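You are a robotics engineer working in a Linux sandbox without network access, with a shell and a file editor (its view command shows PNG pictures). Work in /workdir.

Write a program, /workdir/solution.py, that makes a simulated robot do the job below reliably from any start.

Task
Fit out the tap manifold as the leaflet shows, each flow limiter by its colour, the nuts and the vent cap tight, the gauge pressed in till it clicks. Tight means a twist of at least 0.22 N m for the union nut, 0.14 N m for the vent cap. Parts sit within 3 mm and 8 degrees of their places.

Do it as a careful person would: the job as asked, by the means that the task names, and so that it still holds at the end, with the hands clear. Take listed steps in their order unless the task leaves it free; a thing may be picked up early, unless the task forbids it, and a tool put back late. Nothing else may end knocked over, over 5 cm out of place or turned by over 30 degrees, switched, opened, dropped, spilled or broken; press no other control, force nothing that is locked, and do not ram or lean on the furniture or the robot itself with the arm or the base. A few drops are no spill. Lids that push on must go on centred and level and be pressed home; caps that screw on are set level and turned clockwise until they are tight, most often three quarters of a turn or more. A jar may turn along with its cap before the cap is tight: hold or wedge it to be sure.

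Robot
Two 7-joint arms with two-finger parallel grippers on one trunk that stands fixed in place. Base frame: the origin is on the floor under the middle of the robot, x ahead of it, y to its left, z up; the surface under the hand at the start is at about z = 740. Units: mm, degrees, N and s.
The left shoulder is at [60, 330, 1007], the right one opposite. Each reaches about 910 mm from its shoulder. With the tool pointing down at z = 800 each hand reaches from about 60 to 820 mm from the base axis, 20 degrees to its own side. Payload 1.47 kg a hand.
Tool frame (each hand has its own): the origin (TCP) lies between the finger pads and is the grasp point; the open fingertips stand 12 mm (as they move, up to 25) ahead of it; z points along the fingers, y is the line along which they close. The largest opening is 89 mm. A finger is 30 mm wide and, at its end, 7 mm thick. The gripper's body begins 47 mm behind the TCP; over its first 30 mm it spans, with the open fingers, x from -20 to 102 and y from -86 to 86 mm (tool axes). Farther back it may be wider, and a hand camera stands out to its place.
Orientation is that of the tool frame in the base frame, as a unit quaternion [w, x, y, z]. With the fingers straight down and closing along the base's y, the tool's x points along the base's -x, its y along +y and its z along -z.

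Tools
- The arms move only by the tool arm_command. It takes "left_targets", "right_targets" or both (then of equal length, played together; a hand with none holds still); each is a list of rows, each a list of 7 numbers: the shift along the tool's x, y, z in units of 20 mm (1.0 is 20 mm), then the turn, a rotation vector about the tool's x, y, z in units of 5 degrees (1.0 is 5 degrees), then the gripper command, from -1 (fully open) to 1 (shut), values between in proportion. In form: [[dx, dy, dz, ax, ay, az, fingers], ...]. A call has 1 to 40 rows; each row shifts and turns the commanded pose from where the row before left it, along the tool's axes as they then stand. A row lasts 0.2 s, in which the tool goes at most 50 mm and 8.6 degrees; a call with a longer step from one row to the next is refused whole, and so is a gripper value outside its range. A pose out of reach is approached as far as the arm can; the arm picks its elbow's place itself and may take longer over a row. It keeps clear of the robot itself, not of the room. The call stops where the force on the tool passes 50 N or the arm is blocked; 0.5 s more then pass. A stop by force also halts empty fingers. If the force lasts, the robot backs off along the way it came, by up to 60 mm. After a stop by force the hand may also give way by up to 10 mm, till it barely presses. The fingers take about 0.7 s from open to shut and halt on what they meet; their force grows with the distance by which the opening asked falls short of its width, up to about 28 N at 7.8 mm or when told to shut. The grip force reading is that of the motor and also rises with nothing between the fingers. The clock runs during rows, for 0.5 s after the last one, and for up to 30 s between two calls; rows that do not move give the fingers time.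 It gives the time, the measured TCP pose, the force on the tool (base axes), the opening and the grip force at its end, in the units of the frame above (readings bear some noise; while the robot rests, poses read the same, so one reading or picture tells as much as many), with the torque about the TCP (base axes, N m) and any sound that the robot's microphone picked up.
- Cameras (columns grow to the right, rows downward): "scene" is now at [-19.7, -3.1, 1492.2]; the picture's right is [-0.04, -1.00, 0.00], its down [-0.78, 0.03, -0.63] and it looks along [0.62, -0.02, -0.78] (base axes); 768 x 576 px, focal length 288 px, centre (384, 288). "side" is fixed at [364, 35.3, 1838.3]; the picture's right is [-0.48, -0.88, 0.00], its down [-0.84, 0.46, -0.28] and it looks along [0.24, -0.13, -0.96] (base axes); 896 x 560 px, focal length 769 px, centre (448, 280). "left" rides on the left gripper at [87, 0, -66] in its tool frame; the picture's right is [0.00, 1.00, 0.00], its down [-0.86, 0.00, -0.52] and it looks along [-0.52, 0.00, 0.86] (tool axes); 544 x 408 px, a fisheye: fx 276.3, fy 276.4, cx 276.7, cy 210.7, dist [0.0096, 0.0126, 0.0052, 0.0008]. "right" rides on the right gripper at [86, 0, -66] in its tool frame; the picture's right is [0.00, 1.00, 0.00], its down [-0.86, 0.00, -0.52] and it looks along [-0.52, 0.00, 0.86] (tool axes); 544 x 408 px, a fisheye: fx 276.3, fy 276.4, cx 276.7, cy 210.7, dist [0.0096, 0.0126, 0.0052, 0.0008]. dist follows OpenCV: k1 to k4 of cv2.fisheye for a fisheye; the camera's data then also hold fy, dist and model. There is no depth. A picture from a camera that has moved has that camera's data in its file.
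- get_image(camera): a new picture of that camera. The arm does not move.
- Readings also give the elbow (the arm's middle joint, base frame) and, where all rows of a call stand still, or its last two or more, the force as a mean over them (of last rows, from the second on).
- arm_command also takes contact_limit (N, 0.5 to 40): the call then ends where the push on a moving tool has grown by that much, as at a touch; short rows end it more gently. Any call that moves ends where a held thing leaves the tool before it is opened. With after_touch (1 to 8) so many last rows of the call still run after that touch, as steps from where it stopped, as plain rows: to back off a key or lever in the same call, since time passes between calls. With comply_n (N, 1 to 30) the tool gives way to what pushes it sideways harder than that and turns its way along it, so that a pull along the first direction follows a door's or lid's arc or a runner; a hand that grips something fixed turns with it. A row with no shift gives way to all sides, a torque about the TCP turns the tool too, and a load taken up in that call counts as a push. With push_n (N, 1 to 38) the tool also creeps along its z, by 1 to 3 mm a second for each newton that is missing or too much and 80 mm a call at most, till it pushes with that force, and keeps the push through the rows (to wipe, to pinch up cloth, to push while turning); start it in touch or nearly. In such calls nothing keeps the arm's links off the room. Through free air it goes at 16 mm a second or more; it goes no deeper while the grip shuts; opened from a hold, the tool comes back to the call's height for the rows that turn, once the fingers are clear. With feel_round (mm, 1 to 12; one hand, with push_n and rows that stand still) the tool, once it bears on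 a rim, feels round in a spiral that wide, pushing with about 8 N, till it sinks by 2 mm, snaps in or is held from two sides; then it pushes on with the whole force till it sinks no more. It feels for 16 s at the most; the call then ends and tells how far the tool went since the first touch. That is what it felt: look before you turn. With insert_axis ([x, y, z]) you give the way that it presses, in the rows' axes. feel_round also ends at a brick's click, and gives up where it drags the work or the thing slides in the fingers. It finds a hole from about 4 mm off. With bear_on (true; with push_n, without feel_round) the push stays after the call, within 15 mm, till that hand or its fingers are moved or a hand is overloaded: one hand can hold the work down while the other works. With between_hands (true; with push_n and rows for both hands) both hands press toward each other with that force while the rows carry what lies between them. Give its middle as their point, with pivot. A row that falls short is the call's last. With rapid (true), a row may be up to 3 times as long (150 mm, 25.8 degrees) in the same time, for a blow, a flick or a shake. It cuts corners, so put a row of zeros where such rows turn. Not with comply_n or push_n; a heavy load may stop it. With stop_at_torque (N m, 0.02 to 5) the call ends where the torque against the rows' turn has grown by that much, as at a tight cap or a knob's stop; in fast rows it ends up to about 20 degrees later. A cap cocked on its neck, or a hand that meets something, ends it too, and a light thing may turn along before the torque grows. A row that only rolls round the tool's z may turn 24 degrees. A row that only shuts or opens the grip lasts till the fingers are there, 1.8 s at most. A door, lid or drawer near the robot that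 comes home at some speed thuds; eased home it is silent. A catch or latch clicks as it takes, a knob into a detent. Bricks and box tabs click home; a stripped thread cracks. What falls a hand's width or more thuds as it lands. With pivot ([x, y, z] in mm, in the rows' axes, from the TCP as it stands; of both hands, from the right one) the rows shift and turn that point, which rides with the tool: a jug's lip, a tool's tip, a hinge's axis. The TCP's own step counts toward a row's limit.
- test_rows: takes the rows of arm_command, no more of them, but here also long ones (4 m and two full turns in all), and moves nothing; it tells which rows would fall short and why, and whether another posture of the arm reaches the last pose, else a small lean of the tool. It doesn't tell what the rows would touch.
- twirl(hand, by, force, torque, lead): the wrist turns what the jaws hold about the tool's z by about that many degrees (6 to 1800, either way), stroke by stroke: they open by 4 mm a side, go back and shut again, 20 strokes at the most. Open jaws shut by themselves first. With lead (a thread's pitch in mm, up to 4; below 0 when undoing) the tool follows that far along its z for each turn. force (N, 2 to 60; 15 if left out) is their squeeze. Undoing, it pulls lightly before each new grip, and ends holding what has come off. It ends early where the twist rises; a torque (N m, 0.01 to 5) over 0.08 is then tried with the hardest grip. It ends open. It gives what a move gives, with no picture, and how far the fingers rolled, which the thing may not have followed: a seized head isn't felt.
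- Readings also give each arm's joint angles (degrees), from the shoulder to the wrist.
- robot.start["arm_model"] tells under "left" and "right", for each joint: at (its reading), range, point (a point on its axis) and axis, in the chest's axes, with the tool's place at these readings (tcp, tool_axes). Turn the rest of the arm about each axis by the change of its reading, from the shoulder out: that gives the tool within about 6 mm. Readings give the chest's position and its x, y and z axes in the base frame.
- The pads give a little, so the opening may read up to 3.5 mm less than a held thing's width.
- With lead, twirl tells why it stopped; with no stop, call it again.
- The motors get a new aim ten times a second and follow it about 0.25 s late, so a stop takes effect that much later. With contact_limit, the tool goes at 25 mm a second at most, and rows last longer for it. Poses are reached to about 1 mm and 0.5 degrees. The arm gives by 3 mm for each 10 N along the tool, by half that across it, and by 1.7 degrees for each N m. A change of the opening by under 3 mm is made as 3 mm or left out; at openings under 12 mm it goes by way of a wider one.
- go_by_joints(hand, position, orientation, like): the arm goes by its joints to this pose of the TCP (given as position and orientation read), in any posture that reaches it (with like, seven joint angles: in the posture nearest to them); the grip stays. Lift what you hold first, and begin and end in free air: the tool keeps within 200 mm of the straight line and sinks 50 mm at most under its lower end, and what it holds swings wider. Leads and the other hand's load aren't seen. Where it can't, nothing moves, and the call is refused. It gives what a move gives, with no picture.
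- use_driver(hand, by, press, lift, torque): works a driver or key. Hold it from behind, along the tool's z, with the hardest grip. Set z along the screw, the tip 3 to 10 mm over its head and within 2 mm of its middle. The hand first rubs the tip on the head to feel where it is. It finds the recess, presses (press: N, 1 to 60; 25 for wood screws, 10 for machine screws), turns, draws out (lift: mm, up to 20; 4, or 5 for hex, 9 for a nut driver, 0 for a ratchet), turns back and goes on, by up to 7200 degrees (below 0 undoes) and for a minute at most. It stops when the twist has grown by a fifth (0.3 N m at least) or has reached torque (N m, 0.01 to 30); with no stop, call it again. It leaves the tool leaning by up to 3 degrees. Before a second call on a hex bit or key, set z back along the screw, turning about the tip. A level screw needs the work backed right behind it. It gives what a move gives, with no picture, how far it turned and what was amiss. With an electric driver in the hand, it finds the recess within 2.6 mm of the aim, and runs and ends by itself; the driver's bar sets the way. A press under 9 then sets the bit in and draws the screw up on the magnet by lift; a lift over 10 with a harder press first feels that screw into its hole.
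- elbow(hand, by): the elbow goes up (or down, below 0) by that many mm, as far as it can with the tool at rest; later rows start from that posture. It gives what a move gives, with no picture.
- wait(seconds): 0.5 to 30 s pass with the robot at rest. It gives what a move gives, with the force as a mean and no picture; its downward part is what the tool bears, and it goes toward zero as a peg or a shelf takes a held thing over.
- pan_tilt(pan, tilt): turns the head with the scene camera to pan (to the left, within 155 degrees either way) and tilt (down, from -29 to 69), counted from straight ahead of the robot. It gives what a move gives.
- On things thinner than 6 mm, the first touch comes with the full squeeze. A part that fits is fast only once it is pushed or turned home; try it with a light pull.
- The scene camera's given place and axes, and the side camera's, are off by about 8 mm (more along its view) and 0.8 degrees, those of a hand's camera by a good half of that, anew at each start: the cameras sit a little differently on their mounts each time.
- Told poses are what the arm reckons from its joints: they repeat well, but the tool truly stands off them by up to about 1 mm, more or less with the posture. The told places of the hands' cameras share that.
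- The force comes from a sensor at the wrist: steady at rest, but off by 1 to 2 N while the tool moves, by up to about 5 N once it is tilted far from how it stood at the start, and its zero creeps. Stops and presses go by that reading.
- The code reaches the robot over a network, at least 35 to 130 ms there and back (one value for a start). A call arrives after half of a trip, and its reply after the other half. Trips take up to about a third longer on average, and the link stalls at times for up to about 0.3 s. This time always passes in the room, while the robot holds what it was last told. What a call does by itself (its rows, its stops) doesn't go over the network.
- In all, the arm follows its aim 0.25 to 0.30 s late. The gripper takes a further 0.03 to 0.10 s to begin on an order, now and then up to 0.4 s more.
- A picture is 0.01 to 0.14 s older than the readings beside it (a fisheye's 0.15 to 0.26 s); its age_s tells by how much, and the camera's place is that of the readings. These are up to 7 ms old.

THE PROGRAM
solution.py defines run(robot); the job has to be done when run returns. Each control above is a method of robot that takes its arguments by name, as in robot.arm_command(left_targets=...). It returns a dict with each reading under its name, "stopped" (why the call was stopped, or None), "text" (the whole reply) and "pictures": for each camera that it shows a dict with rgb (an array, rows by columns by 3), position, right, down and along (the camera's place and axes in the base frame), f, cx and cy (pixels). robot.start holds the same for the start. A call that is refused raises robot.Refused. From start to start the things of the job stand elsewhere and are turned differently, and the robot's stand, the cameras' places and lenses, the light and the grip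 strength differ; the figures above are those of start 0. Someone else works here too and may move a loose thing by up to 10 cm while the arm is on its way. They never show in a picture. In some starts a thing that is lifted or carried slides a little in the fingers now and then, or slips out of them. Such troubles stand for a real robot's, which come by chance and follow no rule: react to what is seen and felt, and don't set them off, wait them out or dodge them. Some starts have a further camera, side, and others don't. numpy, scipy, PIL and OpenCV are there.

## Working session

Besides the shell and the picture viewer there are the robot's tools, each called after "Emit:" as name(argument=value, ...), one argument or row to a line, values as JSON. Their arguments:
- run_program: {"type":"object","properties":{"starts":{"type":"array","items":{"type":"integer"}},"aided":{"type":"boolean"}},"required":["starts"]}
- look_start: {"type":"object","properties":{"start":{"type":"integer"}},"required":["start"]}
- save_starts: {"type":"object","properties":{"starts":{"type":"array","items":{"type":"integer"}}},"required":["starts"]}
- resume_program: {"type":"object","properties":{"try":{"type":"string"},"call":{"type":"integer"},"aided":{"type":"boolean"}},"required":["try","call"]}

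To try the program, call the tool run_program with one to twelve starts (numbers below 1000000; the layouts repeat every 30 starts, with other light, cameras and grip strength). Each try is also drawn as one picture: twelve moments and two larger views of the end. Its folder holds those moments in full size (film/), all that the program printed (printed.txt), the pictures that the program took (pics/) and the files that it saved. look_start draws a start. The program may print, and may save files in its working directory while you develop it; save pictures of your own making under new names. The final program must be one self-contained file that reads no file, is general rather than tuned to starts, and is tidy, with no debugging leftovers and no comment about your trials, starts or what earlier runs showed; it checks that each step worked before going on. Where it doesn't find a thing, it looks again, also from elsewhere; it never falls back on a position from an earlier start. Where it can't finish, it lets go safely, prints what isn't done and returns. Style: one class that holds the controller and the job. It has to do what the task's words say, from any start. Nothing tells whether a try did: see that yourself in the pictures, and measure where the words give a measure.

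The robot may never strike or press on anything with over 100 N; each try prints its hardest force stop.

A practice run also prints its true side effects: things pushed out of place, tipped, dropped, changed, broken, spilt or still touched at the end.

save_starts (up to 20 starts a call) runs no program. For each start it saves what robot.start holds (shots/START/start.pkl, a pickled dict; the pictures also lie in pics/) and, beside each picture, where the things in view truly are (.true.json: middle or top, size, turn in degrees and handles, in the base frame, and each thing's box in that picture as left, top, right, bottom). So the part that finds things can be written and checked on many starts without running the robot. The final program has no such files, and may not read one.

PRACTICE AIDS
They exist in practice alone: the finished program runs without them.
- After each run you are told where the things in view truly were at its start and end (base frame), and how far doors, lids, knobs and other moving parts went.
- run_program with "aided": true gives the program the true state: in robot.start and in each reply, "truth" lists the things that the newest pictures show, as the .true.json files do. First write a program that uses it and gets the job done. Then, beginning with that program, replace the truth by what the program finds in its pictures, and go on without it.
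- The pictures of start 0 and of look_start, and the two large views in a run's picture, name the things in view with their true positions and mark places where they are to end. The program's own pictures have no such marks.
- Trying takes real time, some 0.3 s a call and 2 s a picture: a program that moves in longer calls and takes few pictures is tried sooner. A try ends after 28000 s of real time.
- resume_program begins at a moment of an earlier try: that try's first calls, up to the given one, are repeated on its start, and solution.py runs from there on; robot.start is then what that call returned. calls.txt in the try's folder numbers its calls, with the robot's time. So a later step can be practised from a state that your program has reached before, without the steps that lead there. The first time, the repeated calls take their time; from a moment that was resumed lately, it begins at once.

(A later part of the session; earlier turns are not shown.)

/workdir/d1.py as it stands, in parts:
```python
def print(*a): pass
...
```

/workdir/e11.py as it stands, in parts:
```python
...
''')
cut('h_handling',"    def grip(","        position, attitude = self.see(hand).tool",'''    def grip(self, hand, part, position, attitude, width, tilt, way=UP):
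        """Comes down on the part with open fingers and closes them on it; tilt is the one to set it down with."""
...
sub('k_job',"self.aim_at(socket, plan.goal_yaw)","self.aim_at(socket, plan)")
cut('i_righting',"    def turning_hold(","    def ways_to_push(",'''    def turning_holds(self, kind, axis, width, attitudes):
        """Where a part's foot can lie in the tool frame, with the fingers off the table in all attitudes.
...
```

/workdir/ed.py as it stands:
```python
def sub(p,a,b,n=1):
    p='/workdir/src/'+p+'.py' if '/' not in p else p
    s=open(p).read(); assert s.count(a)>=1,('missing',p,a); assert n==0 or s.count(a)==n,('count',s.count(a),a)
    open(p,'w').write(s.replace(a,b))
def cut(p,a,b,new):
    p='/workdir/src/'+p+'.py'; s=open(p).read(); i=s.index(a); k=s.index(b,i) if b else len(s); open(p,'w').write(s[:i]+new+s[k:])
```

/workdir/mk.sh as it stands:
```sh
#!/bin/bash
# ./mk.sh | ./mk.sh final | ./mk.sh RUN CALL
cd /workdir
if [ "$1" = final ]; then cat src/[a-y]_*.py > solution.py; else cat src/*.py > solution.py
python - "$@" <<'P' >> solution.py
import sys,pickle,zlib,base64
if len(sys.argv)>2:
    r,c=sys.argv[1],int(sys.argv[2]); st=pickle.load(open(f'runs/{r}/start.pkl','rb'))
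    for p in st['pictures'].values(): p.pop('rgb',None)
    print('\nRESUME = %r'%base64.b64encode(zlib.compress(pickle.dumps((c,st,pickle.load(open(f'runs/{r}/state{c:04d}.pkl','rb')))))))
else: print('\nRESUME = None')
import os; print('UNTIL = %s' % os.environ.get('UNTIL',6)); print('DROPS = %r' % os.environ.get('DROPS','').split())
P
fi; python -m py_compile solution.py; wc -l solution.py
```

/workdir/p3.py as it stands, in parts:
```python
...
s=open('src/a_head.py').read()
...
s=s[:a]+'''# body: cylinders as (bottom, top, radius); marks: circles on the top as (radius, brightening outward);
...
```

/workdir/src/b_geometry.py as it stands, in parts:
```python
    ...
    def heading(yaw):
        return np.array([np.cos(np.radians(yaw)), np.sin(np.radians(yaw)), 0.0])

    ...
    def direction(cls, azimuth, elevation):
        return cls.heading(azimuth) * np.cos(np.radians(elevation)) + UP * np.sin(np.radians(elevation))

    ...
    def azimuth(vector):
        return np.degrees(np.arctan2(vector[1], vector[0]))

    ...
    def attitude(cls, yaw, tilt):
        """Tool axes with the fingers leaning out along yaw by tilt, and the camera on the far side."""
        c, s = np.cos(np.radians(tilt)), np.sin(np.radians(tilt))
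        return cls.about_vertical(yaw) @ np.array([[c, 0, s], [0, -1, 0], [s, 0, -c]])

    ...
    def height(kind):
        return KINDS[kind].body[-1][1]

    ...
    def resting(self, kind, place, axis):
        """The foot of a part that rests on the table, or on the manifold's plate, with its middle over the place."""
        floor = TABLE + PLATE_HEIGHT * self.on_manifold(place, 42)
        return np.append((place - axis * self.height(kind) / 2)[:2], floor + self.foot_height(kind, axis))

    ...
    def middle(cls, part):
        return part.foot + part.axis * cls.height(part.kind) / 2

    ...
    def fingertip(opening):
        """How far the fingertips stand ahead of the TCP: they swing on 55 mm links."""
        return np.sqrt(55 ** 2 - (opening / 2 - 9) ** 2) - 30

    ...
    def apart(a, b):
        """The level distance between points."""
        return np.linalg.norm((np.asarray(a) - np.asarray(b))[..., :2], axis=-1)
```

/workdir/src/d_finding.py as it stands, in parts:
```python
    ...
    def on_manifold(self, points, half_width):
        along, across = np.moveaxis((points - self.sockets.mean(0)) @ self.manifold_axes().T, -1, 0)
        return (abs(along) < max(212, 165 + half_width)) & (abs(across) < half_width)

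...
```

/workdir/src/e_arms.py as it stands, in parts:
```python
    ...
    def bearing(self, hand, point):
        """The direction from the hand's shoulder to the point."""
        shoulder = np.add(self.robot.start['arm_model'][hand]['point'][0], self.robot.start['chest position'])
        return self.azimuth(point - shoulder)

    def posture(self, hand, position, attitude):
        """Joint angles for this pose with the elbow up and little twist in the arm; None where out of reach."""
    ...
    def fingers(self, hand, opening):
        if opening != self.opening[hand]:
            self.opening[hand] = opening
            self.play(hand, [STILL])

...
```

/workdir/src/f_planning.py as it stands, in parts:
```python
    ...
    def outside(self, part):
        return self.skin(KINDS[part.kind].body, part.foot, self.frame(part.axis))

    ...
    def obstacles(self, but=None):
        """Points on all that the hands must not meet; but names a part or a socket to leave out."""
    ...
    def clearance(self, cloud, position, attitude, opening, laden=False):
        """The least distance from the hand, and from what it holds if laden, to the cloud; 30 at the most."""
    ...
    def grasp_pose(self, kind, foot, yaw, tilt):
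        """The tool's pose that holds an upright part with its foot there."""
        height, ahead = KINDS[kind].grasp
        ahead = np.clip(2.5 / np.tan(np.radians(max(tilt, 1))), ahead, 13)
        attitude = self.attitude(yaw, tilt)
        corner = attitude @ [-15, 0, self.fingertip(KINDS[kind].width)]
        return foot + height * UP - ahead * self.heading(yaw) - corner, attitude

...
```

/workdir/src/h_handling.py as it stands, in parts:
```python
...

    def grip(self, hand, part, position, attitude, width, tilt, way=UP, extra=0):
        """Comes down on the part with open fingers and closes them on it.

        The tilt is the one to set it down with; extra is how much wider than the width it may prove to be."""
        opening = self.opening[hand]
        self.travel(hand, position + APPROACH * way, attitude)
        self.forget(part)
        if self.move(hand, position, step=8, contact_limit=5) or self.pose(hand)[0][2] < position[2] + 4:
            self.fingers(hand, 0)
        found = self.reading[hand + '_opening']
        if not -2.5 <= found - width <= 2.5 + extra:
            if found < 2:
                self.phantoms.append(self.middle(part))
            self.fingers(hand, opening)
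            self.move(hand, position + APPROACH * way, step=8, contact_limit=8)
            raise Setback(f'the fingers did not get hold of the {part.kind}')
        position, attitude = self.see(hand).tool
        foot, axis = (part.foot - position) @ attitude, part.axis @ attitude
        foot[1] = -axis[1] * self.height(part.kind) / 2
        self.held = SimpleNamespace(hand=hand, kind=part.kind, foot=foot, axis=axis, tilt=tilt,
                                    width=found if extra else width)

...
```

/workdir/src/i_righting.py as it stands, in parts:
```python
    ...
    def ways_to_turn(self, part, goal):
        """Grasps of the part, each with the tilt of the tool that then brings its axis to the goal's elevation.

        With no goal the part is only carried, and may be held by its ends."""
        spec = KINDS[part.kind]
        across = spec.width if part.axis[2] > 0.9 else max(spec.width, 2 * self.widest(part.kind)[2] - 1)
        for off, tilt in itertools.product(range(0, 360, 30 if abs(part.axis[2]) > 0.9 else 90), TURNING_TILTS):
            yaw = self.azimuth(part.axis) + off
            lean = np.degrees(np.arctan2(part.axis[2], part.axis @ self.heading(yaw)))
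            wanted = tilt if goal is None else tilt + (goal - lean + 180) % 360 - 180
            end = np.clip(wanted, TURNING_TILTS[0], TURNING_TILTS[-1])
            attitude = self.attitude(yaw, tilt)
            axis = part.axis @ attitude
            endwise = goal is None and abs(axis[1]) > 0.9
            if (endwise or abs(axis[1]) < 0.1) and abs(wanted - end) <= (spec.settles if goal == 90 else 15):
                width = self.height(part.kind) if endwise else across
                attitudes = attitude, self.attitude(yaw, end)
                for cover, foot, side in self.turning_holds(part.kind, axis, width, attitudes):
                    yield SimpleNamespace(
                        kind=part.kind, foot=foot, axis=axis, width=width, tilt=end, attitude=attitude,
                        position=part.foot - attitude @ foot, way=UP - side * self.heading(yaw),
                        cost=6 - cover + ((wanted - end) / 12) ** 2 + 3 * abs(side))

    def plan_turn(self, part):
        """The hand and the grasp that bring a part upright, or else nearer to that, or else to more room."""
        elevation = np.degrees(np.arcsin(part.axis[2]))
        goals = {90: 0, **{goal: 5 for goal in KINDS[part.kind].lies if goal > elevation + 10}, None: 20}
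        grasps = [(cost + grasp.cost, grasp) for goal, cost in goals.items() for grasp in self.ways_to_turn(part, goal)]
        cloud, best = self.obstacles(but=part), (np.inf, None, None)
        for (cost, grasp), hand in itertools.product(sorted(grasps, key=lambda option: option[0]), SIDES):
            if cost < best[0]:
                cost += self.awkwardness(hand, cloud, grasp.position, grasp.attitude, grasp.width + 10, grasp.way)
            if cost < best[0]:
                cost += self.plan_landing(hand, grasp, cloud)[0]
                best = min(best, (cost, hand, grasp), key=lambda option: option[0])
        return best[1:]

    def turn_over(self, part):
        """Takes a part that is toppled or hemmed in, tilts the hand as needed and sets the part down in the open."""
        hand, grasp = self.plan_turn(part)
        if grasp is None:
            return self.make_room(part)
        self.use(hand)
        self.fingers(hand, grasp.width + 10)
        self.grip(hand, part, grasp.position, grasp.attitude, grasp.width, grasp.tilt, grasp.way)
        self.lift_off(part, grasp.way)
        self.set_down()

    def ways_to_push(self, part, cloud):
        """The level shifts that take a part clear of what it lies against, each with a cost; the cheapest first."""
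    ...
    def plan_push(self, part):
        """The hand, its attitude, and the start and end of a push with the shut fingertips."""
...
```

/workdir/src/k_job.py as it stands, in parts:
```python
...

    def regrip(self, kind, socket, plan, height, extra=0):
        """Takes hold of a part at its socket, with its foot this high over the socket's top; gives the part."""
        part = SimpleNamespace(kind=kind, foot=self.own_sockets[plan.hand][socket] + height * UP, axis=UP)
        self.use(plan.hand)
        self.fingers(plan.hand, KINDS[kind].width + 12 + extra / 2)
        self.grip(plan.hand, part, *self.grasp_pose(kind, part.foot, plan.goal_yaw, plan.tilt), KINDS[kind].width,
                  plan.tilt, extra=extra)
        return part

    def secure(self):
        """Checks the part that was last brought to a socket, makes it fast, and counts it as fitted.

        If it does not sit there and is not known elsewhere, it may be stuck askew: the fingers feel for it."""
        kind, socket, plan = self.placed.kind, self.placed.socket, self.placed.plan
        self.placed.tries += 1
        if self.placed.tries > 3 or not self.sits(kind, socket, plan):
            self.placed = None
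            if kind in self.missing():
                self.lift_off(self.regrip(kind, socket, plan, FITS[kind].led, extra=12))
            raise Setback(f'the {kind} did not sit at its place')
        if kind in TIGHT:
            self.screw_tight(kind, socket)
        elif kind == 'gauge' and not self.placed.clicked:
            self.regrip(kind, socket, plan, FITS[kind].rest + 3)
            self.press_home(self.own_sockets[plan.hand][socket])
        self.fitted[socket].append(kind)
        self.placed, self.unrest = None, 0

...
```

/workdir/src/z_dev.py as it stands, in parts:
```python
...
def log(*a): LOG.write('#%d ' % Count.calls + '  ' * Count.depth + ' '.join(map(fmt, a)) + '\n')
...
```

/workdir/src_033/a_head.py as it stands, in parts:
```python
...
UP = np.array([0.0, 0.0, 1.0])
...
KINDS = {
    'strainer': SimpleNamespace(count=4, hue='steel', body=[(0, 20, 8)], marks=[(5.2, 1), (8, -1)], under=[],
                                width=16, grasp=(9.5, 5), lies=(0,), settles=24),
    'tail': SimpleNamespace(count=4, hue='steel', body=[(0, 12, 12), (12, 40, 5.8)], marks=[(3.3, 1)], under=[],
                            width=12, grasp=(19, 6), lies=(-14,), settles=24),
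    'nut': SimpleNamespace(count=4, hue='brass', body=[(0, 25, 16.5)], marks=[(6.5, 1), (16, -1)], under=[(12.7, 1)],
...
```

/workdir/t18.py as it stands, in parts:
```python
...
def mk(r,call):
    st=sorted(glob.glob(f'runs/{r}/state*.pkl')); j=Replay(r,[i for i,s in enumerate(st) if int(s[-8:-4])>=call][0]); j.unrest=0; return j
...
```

Emit:
run_program(
  starts=[36,37,38,39,40,41],
  aided=true,
)

```text
start 36: the program ran to its end; ended at 2133 s after 1339 calls; force stops 0; side effects: none; picture: runs/038_start36/film.png
truly, at the start (base frame, mm): mesh strainer middle [487.0, 49.0, 750.0], turned 157.0 degrees; green flow limiter middle [541.0, -14.0, 748.0], turned -117.0 degrees; hose tail middle [534.0, 140.0, 760.0], turned 97.0 degrees; mesh strainer middle [500.0, 217.0, 750.0], turned 28.0 degrees; orange flow limiter middle [520.0, -273.0, 748.0], turned -146.0 degrees; hose tail middle [780.0, 254.0, 760.0], turned 134.0 degrees; mesh strainer middle [614.0, 371.0, 750.0], turned 145.0 degrees; blue flow limiter middle [593.0, -124.0, 748.0], turned 27.0 degrees; hose tail middle [768.0, -98.0, 760.0], turned 95.0 degrees; mesh strainer middle [619.0, 115.0, 750.0], turned -57.0 degrees; green flow limiter middle [408.0, -148.0, 748.0], turned -104.0 degrees; hose tail middle [543.0, 274.0, 760.0], turned 83.0 degrees; union nut middle [562.0, 45.0, 752.0], turned -49.0 degrees; union nut middle [582.0, -73.0, 752.0], turned -140.0 degrees; union nut middle [638.0, -227.0, 752.0], turned -95.0 degrees; union nut middle [574.0, -235.0, 752.0], turned -121.0 degrees
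truly, at the end (base frame, mm): mesh strainer middle [686.0, -89.0, 801.0], turned 126.0 degrees; green flow limiter middle [686.0, 110.0, 819.0], turned -101.0 degrees; hose tail middle [685.0, 43.0, 838.0], turned 83.0 degrees; mesh strainer middle [686.0, 43.0, 801.0], turned 3.0 degrees; orange flow limiter middle [685.0, 43.0, 819.0], turned -122.0 degrees; hose tail middle [685.0, -23.0, 838.0], turned 75.0 degrees; mesh strainer middle [686.0, 110.0, 801.0], turned 126.0 degrees; blue flow limiter middle [686.0, -23.0, 819.0], turned 89.0 degrees; hose tail middle [687.0, -89.0, 838.0], turned 74.0 degrees; mesh strainer middle [687.0, -23.0, 801.0], turned -52.0 degrees; green flow limiter middle [686.0, -89.0, 819.0], turned -113.0 degrees; hose tail middle [686.0, 110.0, 838.0], turned 69.0 degrees; union nut middle [686.0, 109.0, 821.0], turned -51.0 degrees; union nut middle [686.0, 43.0, 821.0], turned -155.0 degrees; union nut middle [686.0, -23.0, 821.0], turned -158.0 degrees; union nut middle [686.0, -89.0, 821.0], turned -127.0 degrees
Setback: the blue slipped in the fingers
Setback: the tail slipped in the fingers
Setback: the nut slipped in the fingers
Setback: the cap slipped in the fingers
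The manifold is fitted out.

start 37: the program ran to its end; ended at 540 s after 279 calls; force stops 0; side effects: none; picture: runs/038_start37/film.png
truly, at the start (base frame, mm): mesh strainer middle [636.0, 333.0, 750.0], turned 7.0 degrees; green flow limiter middle [554.0, -2.0, 748.0], turned -51.0 degrees; hose tail middle [555.0, 466.0, 760.0], turned 155.0 degrees; mesh strainer middle [543.0, 345.0, 750.0], turned 110.0 degrees; orange flow limiter middle [373.0, -137.0, 748.0], turned -130.0 degrees; hose tail middle [469.0, 117.0, 760.0], turned -52.0 degrees; mesh strainer middle [595.0, 355.0, 750.0], turned -78.0 degrees; blue flow limiter middle [483.0, -72.0, 748.0], turned -23.0 degrees; hose tail middle [578.0, 301.0, 760.0], turned 132.0 degrees; mesh strainer middle [758.0, -70.0, 750.0], turned 169.0 degrees; green flow limiter middle [500.0, -189.0, 748.0], turned -154.0 degrees; hose tail middle [532.0, 233.0, 760.0], turned 120.0 degrees; union nut middle [546.0, 71.0, 752.0], turned 101.0 degrees; union nut middle [564.0, -52.0, 752.0], turned -69.0 degrees; union nut middle [573.0, -186.0, 752.0], turned 153.0 degrees; union nut middle [603.0, -246.0, 752.0], turned 10.0 degrees
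truly, at the end (base frame, mm): mesh strainer middle [636.0, 333.0, 750.0], turned 7.0 degrees; green flow limiter middle [554.0, -2.0, 748.0], turned -51.0 degrees; hose tail middle [555.0, 466.0, 760.0], turned 155.0 degrees; mesh strainer middle [543.0, 345.0, 750.0], turned 110.0 degrees; orange flow limiter middle [373.0, -137.0, 748.0], turned -130.0 degrees; hose tail middle [469.0, 117.0, 760.0], turned -52.0 degrees; mesh strainer middle [595.0, 355.0, 750.0], turned -78.0 degrees; blue flow limiter middle [483.0, -72.0, 748.0], turned -23.0 degrees; hose tail middle [578.0, 301.0, 760.0], turned 132.0 degrees; mesh strainer middle [724.0, -77.0, 756.0], turned -146.0 degrees; green flow limiter middle [500.0, -189.0, 748.0], turned -154.0 degrees; hose tail middle [532.0, 233.0, 760.0], turned 120.0 degrees; union nut middle [546.0, 71.0, 752.0], turned 101.0 degrees; union nut middle [564.0, -52.0, 752.0], turned -69.0 degrees; union nut middle [573.0, -186.0, 752.0], turned 153.0 degrees; union nut middle [603.0, -246.0, 752.0], turned 10.0 degrees
Setback: the strainer slipped in the fingers
Setback: no hand gets at the strainer
Setback: no hand gets at the strainer
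Setback: no hand gets at the strainer
Setback: no hand gets at the strainer
Setback: no hand gets at the strainer
Setback: no hand gets at the strainer
Setback: no hand gets at the strainer
Setback: no hand gets at the strainer
Setback: no hand gets at the strainer
Setback: no hand gets at the strainer
Setback: no hand gets at the strainer
Setback: no hand gets at the strainer
Setback: no hand gets at the strainer
Setback: no hand gets at the strainer
Setback: no hand gets at the strainer
Setback: no hand gets at the strainer
Setback: no hand gets at the strainer
Setback: no hand gets at the strainer
Setback: no hand gets at the strainer
Setback: no hand gets at the strainer
Setback: no hand gets at the strainer
Setback: no hand gets at the strainer
Setback: no hand gets at the strainer
Setback: no hand gets at the strainer
Setback: no hand gets at the strainer
Setback: no hand gets at the strainer
Setback: no hand gets at the strainer
Setback: no hand gets at the strainer
Not done: strainer at tap 1, strainer at tap 2, strainer at tap 3, strainer at tap 4, green at tap 1, orange at tap 2, blue at tap 3, green at tap 4, tail at tap 1, tail at tap 2, tail at tap 3, tail at tap 4, nut at tap 1, nut at tap 2, nut at tap 3, nut at tap 4, gauge at the gauge port, cap at the vent

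start 38: the program ran to its end; ended at 433 s after 273 calls; force stops 0; side effects: none; picture: runs/038_start38/film.png
truly, at the start (base frame, mm): mesh strainer middle [472.0, 140.0, 750.0], turned -143.0 degrees; green flow limiter middle [464.0, -77.0, 748.0], turned -128.0 degrees; hose tail middle [590.0, 182.0, 760.0], turned -89.0 degrees; mesh strainer middle [762.0, 29.0, 750.0], turned -77.0 degrees; orange flow limiter middle [635.0, -374.0, 748.0], turned 157.0 degrees; hose tail middle [539.0, 281.0, 760.0], turned 72.0 degrees; mesh strainer middle [420.0, 248.0, 750.0], turned 158.0 degrees; blue flow limiter middle [506.0, -127.0, 748.0], turned 147.0 degrees; hose tail middle [581.0, 235.0, 760.0], turned 80.0 degrees; mesh strainer middle [598.0, 47.0, 750.0], turned 42.0 degrees; green flow limiter middle [497.0, -172.0, 748.0], turned 165.0 degrees; hose tail middle [522.0, 62.0, 760.0], turned 82.0 degrees; union nut middle [556.0, -49.0, 752.0], turned 104.0 degrees; union nut middle [562.0, -136.0, 752.0], turned -94.0 degrees; union nut middle [608.0, -247.0, 752.0], turned 0.0 degrees; union nut middle [622.0, -307.0, 752.0], turned 18.0 degrees
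truly, at the end (base frame, mm): mesh strainer middle [472.0, 140.0, 750.0], turned -143.0 degrees; green flow limiter middle [464.0, -77.0, 748.0], turned -128.0 degrees; hose tail middle [590.0, 182.0, 760.0], turned -89.0 degrees; mesh strainer middle [744.0, 20.0, 748.0], turned -80.0 degrees; orange flow limiter middle [635.0, -374.0, 748.0], turned 157.0 degrees; hose tail middle [539.0, 281.0, 760.0], turned 72.0 degrees; mesh strainer middle [420.0, 248.0, 750.0], turned 158.0 degrees; blue flow limiter middle [506.0, -127.0, 748.0], turned 147.0 degrees; hose tail middle [581.0, 235.0, 760.0], turned 80.0 degrees; mesh strainer middle [598.0, 47.0, 750.0], turned 42.0 degrees; green flow limiter middle [497.0, -172.0, 748.0], turned 165.0 degrees; hose tail middle [522.0, 62.0, 760.0], turned 82.0 degrees; union nut middle [556.0, -49.0, 752.0], turned 104.0 degrees; union nut middle [562.0, -136.0, 752.0], turned -94.0 degrees; union nut middle [608.0, -247.0, 752.0], turned 0.0 degrees; union nut middle [622.0, -307.0, 752.0], turned 18.0 degrees
Setback: the strainer slipped in the fingers
Setback: no hand gets at the strainer
Setback: no hand gets at the strainer
Setback: no hand gets at the strainer
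Setback: no hand gets at the strainer
Setback: no hand gets at the strainer
Setback: no hand gets at the strainer
Setback: no hand gets at the strainer
Setback: no hand gets at the strainer
Setback: no hand gets at the strainer
Setback: no hand gets at the strainer
Setback: no hand gets at the strainer
Setback: no hand gets at the strainer
Setback: no hand gets at the strainer
Setback: no hand gets at the strainer
Setback: no hand gets at the strainer
Setback: no hand gets at the strainer
Setback: no hand gets at the strainer
Setback: no hand gets at the strainer
Setback: no hand gets at the strainer
Setback: no hand gets at the strainer
Setback: no hand gets at the strainer
Setback: no hand gets at the strainer
Setback: no hand gets at the strainer
Setback: no hand gets at the strainer
Setback: no hand gets at the strainer
Setback: no hand gets at the strainer
Setback: no hand gets at the strainer
Setback: no hand gets at the strainer
Not done: strainer at tap 1, strainer at tap 2, strainer at tap 3, strainer at tap 4, green at tap 1, orange at tap 2, blue at tap 3, green at tap 4, tail at tap 1, tail at tap 2, tail at tap 3, tail at tap 4, nut at tap 1, nut at tap 2, nut at tap 3, nut at tap 4, gauge at the gauge port, cap at the vent

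start 39: the program ran to its end; ended at 2338 s after 1641 calls; force stops 0; side effects: none; picture: runs/038_start39/film.png
truly, at the start (base frame, mm): mesh strainer middle [596.0, 172.0, 750.0], turned 48.0 degrees; green flow limiter middle [505.0, 49.0, 748.0], turned -109.0 degrees; hose tail middle [578.0, 389.0, 760.0], turned -163.0 degrees; mesh strainer middle [511.0, 417.0, 750.0], turned 41.0 degrees; orange flow limiter middle [487.0, -252.0, 748.0], turned 60.0 degrees; hose tail middle [794.0, 56.0, 760.0], turned -154.0 degrees; mesh strainer middle [628.0, -16.0, 750.0], turned -112.0 degrees; blue flow limiter middle [521.0, -165.0, 748.0], turned -59.0 degrees; hose tail middle [484.0, -114.0, 760.0], turned 97.0 degrees; mesh strainer middle [553.0, 94.0, 750.0], turned -151.0 degrees; green flow limiter middle [477.0, -207.0, 748.0], turned -108.0 degrees; hose tail middle [819.0, 318.0, 760.0], turned 85.0 degrees; union nut middle [576.0, -99.0, 752.0], turned -88.0 degrees; union nut middle [574.0, -182.0, 752.0], turned -30.0 degrees; union nut middle [594.0, -243.0, 752.0], turned -152.0 degrees; union nut middle [691.0, -328.0, 752.0], turned 37.0 degrees
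truly, at the end (base frame, mm): mesh strainer middle [686.0, 43.0, 801.0], turned 55.0 degrees; green flow limiter middle [686.0, 110.0, 819.0], turned -96.0 degrees; hose tail middle [685.0, 110.0, 838.0], turned 101.0 degrees; mesh strainer middle [686.0, 109.0, 801.0], turned 25.0 degrees; orange flow limiter middle [686.0, 44.0, 819.0], turned 127.0 degrees; hose tail middle [685.0, 44.0, 838.0], turned -157.0 degrees; mesh strainer middle [686.0, -89.0, 801.0], turned -87.0 degrees; blue flow limiter middle [686.0, -23.0, 819.0], turned -44.0 degrees; hose tail middle [685.0, -89.0, 838.0], turned 81.0 degrees; mesh strainer middle [686.0, -23.0, 801.0], turned -153.0 degrees; green flow limiter middle [685.0, -89.0, 819.0], turned -103.0 degrees; hose tail middle [685.0, -23.0, 838.0], turned 18.0 degrees; union nut middle [686.0, 109.0, 821.0], turned -81.0 degrees; union nut middle [686.0, 43.0, 821.0], turned -53.0 degrees; union nut middle [686.0, -23.0, 821.0], turned -148.0 degrees; union nut middle [686.0, -89.0, 821.0], turned 22.0 degrees
Setback: the strainer slipped in the fingers
Setback: the blue slipped in the fingers
Setback: the blue slipped in the fingers
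Setback: the orange slipped in the fingers
Setback: the tail slipped in the fingers
Setback: the tail is not as it was
Setback: the nut slipped in the fingers
Setback: the cap did not go in
Setback: the cap did not sit at its place
The manifold is fitted out.

start 40: the program ran to its end; ended at 2331 s after 1604 calls; force stops 0; side effects: none; picture: runs/038_start40/film.png
truly, at the start (base frame, mm): mesh strainer middle [617.0, 130.0, 750.0], turned -20.0 degrees; green flow limiter middle [455.0, 44.0, 748.0], turned -138.0 degrees; hose tail middle [559.0, 364.0, 760.0], turned 169.0 degrees; mesh strainer middle [568.0, 250.0, 750.0], turned 30.0 degrees; orange flow limiter middle [624.0, -258.0, 748.0], turned -115.0 degrees; hose tail middle [790.0, 35.0, 760.0], turned -3.0 degrees; mesh strainer middle [631.0, 380.0, 750.0], turned 127.0 degrees; blue flow limiter middle [407.0, 25.0, 748.0], turned 103.0 degrees; hose tail middle [793.0, 210.0, 760.0], turned -166.0 degrees; mesh strainer middle [561.0, 126.0, 750.0], turned -123.0 degrees; green flow limiter middle [421.0, -169.0, 748.0], turned -154.0 degrees; hose tail middle [492.0, 259.0, 760.0], turned -94.0 degrees; union nut middle [539.0, 73.0, 752.0], turned -147.0 degrees; union nut middle [591.0, -55.0, 752.0], turned -56.0 degrees; union nut middle [583.0, -138.0, 752.0], turned 27.0 degrees; union nut middle [709.0, -268.0, 752.0], turned -177.0 degrees
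truly, at the end (base frame, mm): mesh strainer middle [686.0, 77.0, 801.0], turned -45.0 degrees; green flow limiter middle [686.0, 209.0, 819.0], turned -109.0 degrees; hose tail middle [686.0, 209.0, 838.0], turned 167.0 degrees; mesh strainer middle [686.0, 143.0, 801.0], turned 22.0 degrees; orange flow limiter middle [685.0, 143.0, 819.0], turned -53.0 degrees; hose tail middle [685.0, 11.0, 838.0], turned -7.0 degrees; mesh strainer middle [685.0, 209.0, 801.0], turned 90.0 degrees; blue flow limiter middle [686.0, 77.0, 819.0], turned 123.0 degrees; hose tail middle [686.0, 77.0, 838.0], turned -173.0 degrees; mesh strainer middle [686.0, 11.0, 801.0], turned -130.0 degrees; green flow limiter middle [685.0, 11.0, 819.0], turned -127.0 degrees; hose tail middle [685.0, 143.0, 838.0], turned -99.0 degrees; union nut middle [686.0, 209.0, 821.0], turned -130.0 degrees; union nut middle [686.0, 77.0, 821.0], turned -98.0 degrees; union nut middle [686.0, 11.0, 821.0], turned 34.0 degrees; union nut middle [686.0, 143.0, 821.0], turned -103.0 degrees
Setback: the strainer slipped in the fingers
Setback: the fingers did not get hold of the strainer
Setback: the orange slipped in the fingers
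Setback: the tail slipped in the fingers
Setback: the fingers did not get hold of the tail
Setback: the nut slipped in the fingers
Setback: the fingers did not get hold of the nut
Setback: the cap slipped in the fingers
The manifold is fitted out.

start 41: the program ran to its end; ended at 2725 s after 1845 calls; force stops 0; side effects: none; picture: runs/038_start41/film.png
truly, at the start (base frame, mm): mesh strainer middle [673.0, 353.0, 750.0], turned -171.0 degrees; green flow limiter middle [661.0, -234.0, 748.0], turned 48.0 degrees; hose tail middle [665.0, 295.0, 760.0], turned 98.0 degrees; mesh strainer middle [557.0, 122.0, 750.0], turned 75.0 degrees; orange flow limiter middle [532.0, -239.0, 748.0], turned -124.0 degrees; hose tail middle [566.0, -38.0, 760.0], turned -155.0 degrees; mesh strainer middle [611.0, -88.0, 750.0], turned 80.0 degrees; blue flow limiter middle [544.0, -92.0, 748.0], turned -106.0 degrees; hose tail middle [504.0, 172.0, 760.0], turned -77.0 degrees; mesh strainer middle [477.0, 274.0, 750.0], turned -74.0 degrees; green flow limiter middle [481.0, -287.0, 748.0], turned 26.0 degrees; hose tail middle [625.0, -2.0, 760.0], turned -17.0 degrees; union nut middle [574.0, 23.0, 752.0], turned -88.0 degrees; union nut middle [659.0, -53.0, 752.0], turned -166.0 degrees; union nut middle [634.0, -152.0, 752.0], turned 56.0 degrees; union nut middle [778.0, -308.0, 752.0], turned -3.0 degrees
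truly, at the end (base frame, mm): mesh strainer middle [736.0, 43.0, 801.0], turned -162.0 degrees; green flow limiter middle [736.0, 109.0, 819.0], turned 34.0 degrees; hose tail middle [736.0, -90.0, 838.0], turned -60.0 degrees; mesh strainer middle [736.0, -23.0, 801.0], turned 61.0 degrees; orange flow limiter middle [736.0, 43.0, 819.0], turned -98.0 degrees; hose tail middle [735.0, -23.0, 838.0], turned -137.0 degrees; mesh strainer middle [736.0, -89.0, 801.0], turned 84.0 degrees; blue flow limiter middle [735.0, -23.0, 819.0], turned -71.0 degrees; hose tail middle [736.0, 109.0, 838.0], turned -70.0 degrees; mesh strainer middle [736.0, 109.0, 801.0], turned -84.0 degrees; green flow limiter middle [736.0, -89.0, 819.0], turned 37.0 degrees; hose tail middle [736.0, 43.0, 838.0], turned -19.0 degrees; union nut middle [736.0, 109.0, 821.0], turned -87.0 degrees; union nut middle [736.0, 43.0, 821.0], turned 146.0 degrees; union nut middle [736.0, -89.0, 821.0], turned 43.0 degrees; union nut middle [736.0, -23.0, 821.0], turned -27.0 degrees
Setback: the strainer slipped in the fingers
Setback: the green is not as it was
Setback: the green slipped in the fingers
Setback: the tail slipped in the fingers
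Setback: the nut slipped in the fingers
Setback: the nut slipped in the fingers
Setback: the cap slipped in the fingers
Setback: the fingers did not get hold of the cap
The manifold is fitted out.
```

```bash
cd /workdir && cat t18.py | head -20; cat t19.py; for s in 37 38; do grep "EXAMINED" runs/038_start$s/log.txt | head -2 | cut -c1-150; ls runs/038_start$s/state* | xargs -n1 basename | head -5 | tr '\n' ' '; done
```

```text
from v import *
np.set_printoptions(suppress=True,precision=2,linewidth=200)
def mk(r,call):
    st=sorted(glob.glob(f'runs/{r}/state*.pkl')); j=Replay(r,[i for i,s in enumerate(st) if int(s[-8:-4])>=call][0]); j.unrest=0; return j
if __name__=='__main__':
    j=mk('025_start23',1144); p=j.parts[0]; print(p)
    t=time.time(); print(j.plan_push(p),time.time()-t)
from v import *
import re
np.set_printoptions(suppress=True,precision=0,linewidth=200)
rng=np.random.default_rng(int(sys.argv[1])); runs=[r[5:] for r in glob.glob('runs/025*')+glob.glob('runs/024_start1[1237]')]
for it in range(int(sys.argv[2])):
    r=rng.choice(runs); L=open(f'runs/{r}/log.txt').read()
    ms=list(re.finditer(r'^#(\d+) install \{kind=(\w+) foot=\[(.*?)\].*\} (\d)',L,re.M)); m=ms[rng.integers(len(ms))]
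    st=sorted(glob.glob(f'runs/{r}/state*.pkl')); j=Replay(r,[i for i,s in enumerate(st) if int(s[-8:-4])==int(m[1])][0]); j.unrest=0
    k=m[2]; f=np.array(m[3].split(),float); p=min(j.parts,key=lambda p:j.apart(p.foot,f)); cloud=j.obstacles(but=p)
    for _ in range(100):
        c=f+rng.random()*(j.sockets[int(m[4])]-f)*0.8+rng.normal(0,35,3); az=rng.random()*360
        p.axis=j.direction(az,rng.choice(KINDS[k].lies)) if rng.random()<0.8 else -UP
        def hit(c):
            p.foot=j.resting(k,c,p.axis); s=j.outside(p); near=cloud[(j.apart(cloud,c)<45)&(cloud[:,2]>s[:,2].min()+1)]
            return j.on_manifold(c,18) or j.under_leaflet(c) or (len(near) and np.linalg.norm(near[:,None]-s,axis=-1).min()<4.5)
        if hit(c): continue
        if abs(p.axis[2])<0.1 and k!='gauge':
            for _ in range(int(rng.random()*60)):
                d=3*j.heading(az+90)
                if hit(c+d): break
                c=c+d
        hit(c); break
    t=time.time(); h,w=j.plan_turn(p); res='turn'
    if w is None:
        res='relay' if any(o is not p and j.apart(o.foot,c)<70 and j.plan_carry(o).cost<np.inf for o in j.parts) else 'push' if j.plan_push(p)[0] else 'FAIL'
    elif abs(w.axis[1])>0.9 or abs(w.tilt-np.degrees(np.arcsin(w.attitude[2,0])))<1: res='carry'
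    print(res,r,m[1],k,c[:2],'az %d el %d'%(az,np.degrees(np.arcsin(p.axis[2]))),'man',(c-j.sockets.mean(0))[:2],'leaf',j.leaflet,'%.0fs'%(time.time()-t),flush=True)
#222   EXAMINED strainer v61-64 True [723.5 -77.5 755. ] az -59 el 0 (mesh s [-0.5 -0.5 -1. ] tilt 91)
state0108.pkl state0114.pkl state0129.pkl state0222.pkl state0224.pkl #216   EXAMINED strainer v61-63 True [744.4  19.  748. ] az 160 el 0 (mesh s [ 0.4 -1.   0. ] tilt 91)
state0108.pkl state0115.pkl state0129.pkl state0216.pkl state0218.pkl xargs: basename: terminated by signal 13
xargs: basename: terminated by signal 13
```

```bash
cd /workdir && ./mk.sh >/dev/null && cat > t24.py <<'E'
from t18 import *
for r,c in (('038_start37',222),('038_start38',216)):
    j=mk(r,c); p=[p for p in j.parts if p.axis[2]<0.9][0]; print(r,j.middle(p),'leaf',j.leaflet,'sock',j.sockets[[0,5]].ravel())
    cloud=j.obstacles(but=p); mid=j.middle(p)
    print(' scenery near',(j.apart(j.scenery,mid)<80).sum())
    for hand in ('left','right'):
        b=j.bearing(hand,mid)
        print(' ',hand,'bearing %.0f'%b,'elbow by tilt (yaw=bearing):',[(t,(lambda q: None if q is None else int(q[3]))(j.posture(hand,mid+25*S.UP if False else mid+[0,0,22],j.attitude(b,t))),j.posture(hand,np.append(mid[:2],900),j.attitude(b,t)) is not None) for t in (-13,-4,0,5,10,15,25)])
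    rows=[]
    for goal in (90,None):
        for g in j.ways_to_turn(p,goal):
            room=j.clearance(cloud,g.position,g.attitude,g.width+10)
            if room>-4: rows.append((goal,int(j.azimuth(g.attitude[:,1])+90)%360,int(np.degrees(np.arcsin(g.attitude[2,0]))),round(room,1),[j.posture(h,g.position,g.attitude) is not None for h in ('left','right')]))
    print(' ',[r for r in rows if any(r[-1])][:14]); print('  unreachable',[r[:4] for r in rows if not any(r[-1])][:14])
    print('  pushes',[(round(c,1),int(j.azimuth(s))) for c,s in j.ways_to_push(p,cloud)])
E
python t24.py
```

```text
038_start37 [723.46 -77.47 755.  ] leaf [820.   91.    4.5] sock [ 685.78  224.16  806.5   686.31 -105.84  804.  ]
 scenery near 0
  left bearing -32 elbow by tilt (yaw=bearing): [(-13, None, False), (-4, None, False), (0, None, False), (5, None, False), (10, None, False), (15, None, False), (25, 64, True)]
  right bearing 21 elbow by tilt (yaw=bearing): [(-13, None, False), (-4, None, False), (0, None, False), (5, 61, True), (10, 71, True), (15, 79, True), (25, 91, True)]
  []
  unreachable [(None, 30, -22, np.float64(-3.9)), (None, 30, -13, np.float64(-1.9)), (None, 30, -4, np.float64(0.2)), (None, 210, 10, np.float64(-1.5))]
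  pushes [(np.float64(5.0), 40), (np.float64(5.5), 20), (np.float64(5.6), -19), (np.float64(5.8), -40), (np.float64(5.8), 59), (np.float64(6.0), 0), (np.float64(6.9), 80), (np.float64(6.9), -59), (np.float64(8.2), -80)]
038_start38 [744.43  19.02 748.  ] leaf [787.  10.   0.] sock [ 686.5   175.19  806.5   686.43 -154.81  804.  ]
 scenery near 0
  left bearing -24 elbow by tilt (yaw=bearing): [(-13, None, False), (-4, None, False), (0, None, False), (5, None, False), (10, None, False), (15, 60, True), (25, 76, True)]
  right bearing 27 elbow by tilt (yaw=bearing): [(-13, None, False), (-4, None, False), (0, None, False), (5, None, False), (10, None, False), (15, 49, False), (25, 69, True)]
  [(None, 340, 9, np.float64(-2.8), [True, False]), (None, 340, 9, np.float64(-3.9), [True, False]), (None, 70, 25, np.float64(-3.5), [False, True])]
  unreachable [(90, 160, -3, np.float64(-2.2)), (90, 160, -3, np.float64(-2.2)), (90, 160, -3, np.float64(-3.1)), (None, 160, -3, np.float64(-2.2)), (None, 160, -3, np.float64(2.2)), (None, 160, -3, np.float64(-3.1)), (None, 160, 9, np.float64(-1.1)), (None, 160, 9, np.float64(-0.1)), (None, 160, 9, np.float64(-2.2)), (None, 340, 9, np.float64(-2.6))]
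  pushes [(np.float64(8.5), -80), (np.float64(8.8), 80), (np.float64(9.8), -59), (np.float64(10.0), 59)]
```

```bash
cd /workdir && python - <<'E'
from ed import *
sub('h_handling','tilt, way=UP, extra=0):','tilt, way=UP, slack=0):')
sub('h_handling','extra is how much wider than the width it may prove to be.','slack is how much less than the width it may prove to be.')
sub('h_handling','if not -2.5 <= found - width <= 2.5 + extra:','if not -2.5 - slack <= found - width <= 2.5:')
sub('h_handling','width=found if extra else width','width=found if slack else width')
sub('k_job','''plan, height, extra=0):''','''plan, height, slack=0):''')
sub('k_job','''        self.fingers(plan.hand, KINDS[kind].width + 12 + extra / 2)
        self.grip(plan.hand, part, *self.grasp_pose(kind, part.foot, plan.goal_yaw, plan.tilt), KINDS[kind].width,
                  plan.tilt, extra=extra)
''','''        self.fingers(plan.hand, KINDS[kind].width + 12 + slack / 2)
        self.grip(plan.hand, part, *self.grasp_pose(kind, part.foot, plan.goal_yaw, plan.tilt),
                  KINDS[kind].width + slack, plan.tilt, slack=slack)
''')
sub('k_job','FITS[kind].led, extra=12)','FITS[kind].led, slack=12)')
sub('i_righting','''kind=part.kind, foot=foot, axis=axis, width=width, tilt=end, attitude=attitude,
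''','''kind=part.kind, foot=foot, axis=axis, width=width, slack=0, tilt=end, attitude=attitude,
''')
sub('i_righting','''    def plan_turn(self, part):
''','''    def ways_to_pinch(self, part):
        """Grasps with the pads' near corners, askew if need be, that lift a part from behind something."""
        skin, least = self.outside(part), min(KINDS[part.kind].width, self.height(part.kind))
        for yaw, tilt, past in itertools.product(range(-75, 76, 15), range(5, 41, 5), (10, 6, 3, 0, -2)):
            attitude = self.attitude(yaw, tilt)
            low, high = (skin @ attitude[:, 1]).min(), (skin @ attitude[:, 1]).max()
            corner = np.append(self.middle(part)[:2], skin[:, 2].min() + 3) - past * self.heading(yaw)
            corner += ((low + high) / 2 - corner @ attitude[:, 1]) * attitude[:, 1]
            position = corner - attitude @ [-15, 0, self.fingertip(least)]
            yield SimpleNamespace(
                kind=part.kind, foot=(part.foot - position) @ attitude, axis=part.axis @ attitude, width=high - low,
                slack=high - low - least, tilt=tilt, attitude=attitude, position=position, way=UP,
                cost=((10 - past) / 3.5) ** 2 + (high - low - least) / 3)

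    def plan_turn(self, part):
''')
sub('i_righting','''        cloud, best = self.obstacles(but=part), (np.inf, None, None)
        for (cost, grasp), hand''','''        grasps += [(26 + grasp.cost, grasp) for grasp in self.ways_to_pinch(part)]
        cloud, best = self.obstacles(but=part), (np.inf, None, None)
        for (cost, grasp), hand''')
sub('i_righting','grasp.width, grasp.tilt, grasp.way)','grasp.width, grasp.tilt, grasp.way, grasp.slack)')
E
./mk.sh >/dev/null; cat > t25.py <<'E'
from t18 import *
import re
np.set_printoptions(suppress=True,precision=0,linewidth=200)
rng=np.random.default_rng(int(sys.argv[1])); runs=[r[5:] for r in glob.glob('runs/036*')+glob.glob('runs/032*')+glob.glob('runs/038*')]
C=[]
for r in runs:
    for m in re.finditer(r'^#(\d+) install \{kind=(strainer|tail) foot=\[(.*?)\].*\} (\d)',open(f'runs/{r}/log.txt').read(),re.M):
        if float(m[3].split()[0])>750: C.append((r,m))
for it in range(int(sys.argv[2])):
    r,m=C[rng.integers(len(C))]; j=mk(r,int(m[1])); k=m[2]; f=np.array(m[3].split(),float); p=min(j.parts,key=lambda p:j.apart(p.foot,f)); cloud=j.obstacles(but=p); X=j.sockets[0,0]
    for _ in range(300):
        c=np.array([X+20+rng.random()*60,f[1]+rng.normal(0,25),740]); az=rng.random()*360
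        p.axis=j.direction(az,rng.choice(KINDS[k].lies)) if rng.random()<0.8 else UP*rng.choice([1,1,-1])
        p.foot=j.resting(k,c,p.axis); s=j.outside(p); near=cloud[(j.apart(cloud,c)<45)&(cloud[:,2]>s[:,2].min()+1)]
        if not (j.on_manifold(c,20) or (len(near) and np.linalg.norm(near[:,None]-s,axis=-1).min()<3)): break
    t=time.time(); h,w=j.plan_turn(p); res='turn'
    if w is None: res='push' if j.plan_push(p)[0] else 'FAIL'
    elif w.slack: res='pinch'
    print(res,r,m[1],k,'dx %.0f'%(c[0]-X),'y %.0f'%c[1],'X %.0f'%X,'az %d el %d'%(az,np.degrees(np.arcsin(p.axis[2]))),'leaf',j.leaflet,'%.0fs'%(time.time()-t),flush=True)
E
python - <<'E'
from t18 import *
for r,c in (('038_start37',222),('038_start38',216)):
    j=mk(r,c); p=[p for p in j.parts if p.axis[2]<0.9][0]; t=time.time(); h,w=j.plan_turn(p)
    print(h,w and (round(j.azimuth(w.attitude[:,1])+90),w.tilt,w.width,w.cost,j.clearance(j.obstacles(but=p),w.position,w.attitude,w.width+10)),time.time()-t)
E
for i in 1 2 3 4; do OMP_NUM_THREADS=1 python t25.py $i 25 > tmp/mc$i.txt 2>&1 & done; wait; cat tmp/mc[1-4].txt | awk '{print $1}' | sort | uniq -c; grep -h FAIL tmp/mc[1-4].txt | cut -c6-120 | sort -k5n | head -40
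```

```text
right (0, 5, np.float64(25.119931384842502), np.float64(3.039977128280834), np.float64(3.68237346785359)) 1.2318799495697021
left (0, 15, np.float64(21.498523902696206), np.float64(3.138963749878327), np.float64(4.718132914397078)) 1.3306770324707031
     27 pinch
     73 turn
```

```bash
cd /workdir && UNTIL=1 ./mk.sh 038_start37 222
```

```text
1770 solution.py
```

Emit:
resume_program(
  try="038_start37",
  call=222,
  aided=true,
)

```text
start 37: the program ran to its end; ended at 902 s after 408 calls; force stops 0; side effects: none; picture: runs/039_start37/film.png
truly, at the start (base frame, mm): mesh strainer middle [636.0, 333.0, 750.0], turned 7.0 degrees; green flow limiter middle [554.0, -2.0, 748.0], turned -51.0 degrees; hose tail middle [555.0, 466.0, 760.0], turned 155.0 degrees; mesh strainer middle [543.0, 345.0, 750.0], turned 110.0 degrees; orange flow limiter middle [373.0, -137.0, 748.0], turned -130.0 degrees; hose tail middle [469.0, 117.0, 760.0], turned -52.0 degrees; mesh strainer middle [595.0, 355.0, 750.0], turned -78.0 degrees; blue flow limiter middle [483.0, -72.0, 748.0], turned -23.0 degrees; hose tail middle [578.0, 301.0, 760.0], turned 132.0 degrees; mesh strainer middle [758.0, -70.0, 750.0], turned 169.0 degrees; green flow limiter middle [500.0, -189.0, 748.0], turned -154.0 degrees; hose tail middle [532.0, 233.0, 760.0], turned 120.0 degrees; union nut middle [546.0, 71.0, 752.0], turned 101.0 degrees; union nut middle [564.0, -52.0, 752.0], turned -69.0 degrees; union nut middle [573.0, -186.0, 752.0], turned 153.0 degrees; union nut middle [603.0, -246.0, 752.0], turned 10.0 degrees
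truly, at the end (base frame, mm): mesh strainer middle [687.0, 27.0, 801.0], turned 17.0 degrees; green flow limiter middle [554.0, -2.0, 748.0], turned -51.0 degrees; hose tail middle [555.0, 466.0, 760.0], turned 155.0 degrees; mesh strainer middle [686.0, 159.0, 801.0], turned 84.0 degrees; orange flow limiter middle [373.0, -137.0, 748.0], turned -130.0 degrees; hose tail middle [469.0, 117.0, 760.0], turned -52.0 degrees; mesh strainer middle [686.0, -39.0, 801.0], turned 88.0 degrees; blue flow limiter middle [483.0, -72.0, 748.0], turned -23.0 degrees; hose tail middle [578.0, 301.0, 760.0], turned 132.0 degrees; mesh strainer middle [686.0, 93.0, 801.0], turned -18.0 degrees; green flow limiter middle [500.0, -189.0, 748.0], turned -154.0 degrees; hose tail middle [532.0, 233.0, 760.0], turned 120.0 degrees; union nut middle [546.0, 71.0, 752.0], turned 101.0 degrees; union nut middle [564.0, -52.0, 752.0], turned -69.0 degrees; union nut middle [573.0, -186.0, 752.0], turned 153.0 degrees; union nut middle [603.0, -246.0, 752.0], turned 10.0 degrees
Setback: the strainer slipped in the fingers
The manifold is fitted out.
```

```bash
cd /workdir && UNTIL=1 ./mk.sh 038_start38 216
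```

```text
1770 solution.py
```

Emit:
resume_program(
  try="038_start38",
  call=216,
  aided=true,
)

```text
start 38: the program ran to its end; ended at 503 s after 147 calls; force stops 0; side effects: none; picture: runs/040_start38/film.png
truly, at the start (base frame, mm): mesh strainer middle [472.0, 140.0, 750.0], turned -143.0 degrees; green flow limiter middle [464.0, -77.0, 748.0], turned -128.0 degrees; hose tail middle [590.0, 182.0, 760.0], turned -89.0 degrees; mesh strainer middle [762.0, 29.0, 750.0], turned -77.0 degrees; orange flow limiter middle [635.0, -374.0, 748.0], turned 157.0 degrees; hose tail middle [539.0, 281.0, 760.0], turned 72.0 degrees; mesh strainer middle [420.0, 248.0, 750.0], turned 158.0 degrees; blue flow limiter middle [506.0, -127.0, 748.0], turned 147.0 degrees; hose tail middle [581.0, 235.0, 760.0], turned 80.0 degrees; mesh strainer middle [598.0, 47.0, 750.0], turned 42.0 degrees; green flow limiter middle [497.0, -172.0, 748.0], turned 165.0 degrees; hose tail middle [522.0, 62.0, 760.0], turned 82.0 degrees; union nut middle [556.0, -49.0, 752.0], turned 104.0 degrees; union nut middle [562.0, -136.0, 752.0], turned -94.0 degrees; union nut middle [608.0, -247.0, 752.0], turned 0.0 degrees; union nut middle [622.0, -307.0, 752.0], turned 18.0 degrees
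truly, at the end (base frame, mm): mesh strainer middle [686.0, 44.0, 801.0], turned -159.0 degrees; green flow limiter middle [464.0, -77.0, 748.0], turned -128.0 degrees; hose tail middle [590.0, 182.0, 760.0], turned -89.0 degrees; mesh strainer middle [686.0, -89.0, 801.0], turned 19.0 degrees; orange flow limiter middle [635.0, -374.0, 748.0], turned 157.0 degrees; hose tail middle [539.0, 281.0, 760.0], turned 72.0 degrees; mesh strainer middle [686.0, 109.0, 801.0], turned 165.0 degrees; blue flow limiter middle [506.0, -127.0, 748.0], turned 147.0 degrees; hose tail middle [581.0, 235.0, 760.0], turned 80.0 degrees; mesh strainer middle [687.0, -23.0, 801.0], turned 19.0 degrees; green flow limiter middle [497.0, -172.0, 748.0], turned 165.0 degrees; hose tail middle [522.0, 62.0, 760.0], turned 82.0 degrees; union nut middle [556.0, -49.0, 752.0], turned 104.0 degrees; union nut middle [562.0, -136.0, 752.0], turned -94.0 degrees; union nut middle [608.0, -247.0, 752.0], turned 0.0 degrees; union nut middle [622.0, -307.0, 752.0], turned 18.0 degrees
The manifold is fitted out.
```

```bash
cd /workdir && for r in runs/039* runs/040*; do grep -v "plan_turn\|unwind" $r/log.txt | head -9 | cut -c1-170 | sed 's/T\[[^]]*\]//'; done
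```

```text
#222 turn_over {kind=strainer foot=[718.5 -68.8 755. ] axis=[ 0.5 -0.9  0. ] score=0.65}
#223   grip right {kind=strainer foot=[718.5 -68.8 755. ] axis=[ 0.5 -0.9  0. ] score=0.65} [726.2 -77.5 776.2] R 25.12 5 [0. 0. 1.] 9.12
#228     fingers right 0 -> None [726.4 -77.1 776.6] e[-0.1  0.3  0.3] F[0.6, -0.1, 1.8]  op24.4 
#232   set_down
#236     lead [370.3   2.4 746. ] -> False [382.1   3.4 768.7] e[0. 0. 0.] F[0.2, -0.3, 0.6]  op24.4 STOP the force on the tool changed by as much as wa
#236     release
#238     examine {kind=strainer foot=[370.3   2.4 748. ] axis=[ 1.  -0.2  0. ]}
#257     EXAMINED strainer v1-4 True [378.9  -0.4 748. ] az -10 el 0 (mesh s [-1.1 -1.4  0. ] tilt 91)
#257 turn_over {kind=strainer foot=[369.1   1.3 748. ] axis=[ 1.  -0.2  0. ]}
#216 turn_over {kind=strainer foot=[753.8  15.6 748. ] axis=[-0.9  0.3  0. ] score=0.68}
#218   grip left {kind=strainer foot=[753.8  15.6 748. ] axis=[-0.9  0.3  0. ] score=0.68} [746.4  19.  771. ] R 21.50 15 [0. 0. 1.] 5.50
#222     fingers left 0 -> None [746.1  18.3 771.2] e[-0.3 -0.6  0.2] F[0.0, 0.2, 0.5]  op16.0 
#226   set_down
#230     lead [445.2  21.5 746. ] -> False [441.3  28.7 771.1] e[0. 0. 0.] F[0.1, 0.3, 0.2]  op16.0 STOP the force on the tool changed by as much as w
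#230     release
#232     examine {kind=strainer foot=[445.2  21.5 748. ] axis=[-0.5  0.9 -0. ]}
#249     EXAMINED strainer v1-4 True [439.1  28.9 748. ] az 140 el 0 (mesh s [0.1 0.9 0. ] tilt 90)
#249 turn_over {kind=strainer foot=[446.8  22.4 748. ] axis=[-0.8  0.6  0. ]}
```

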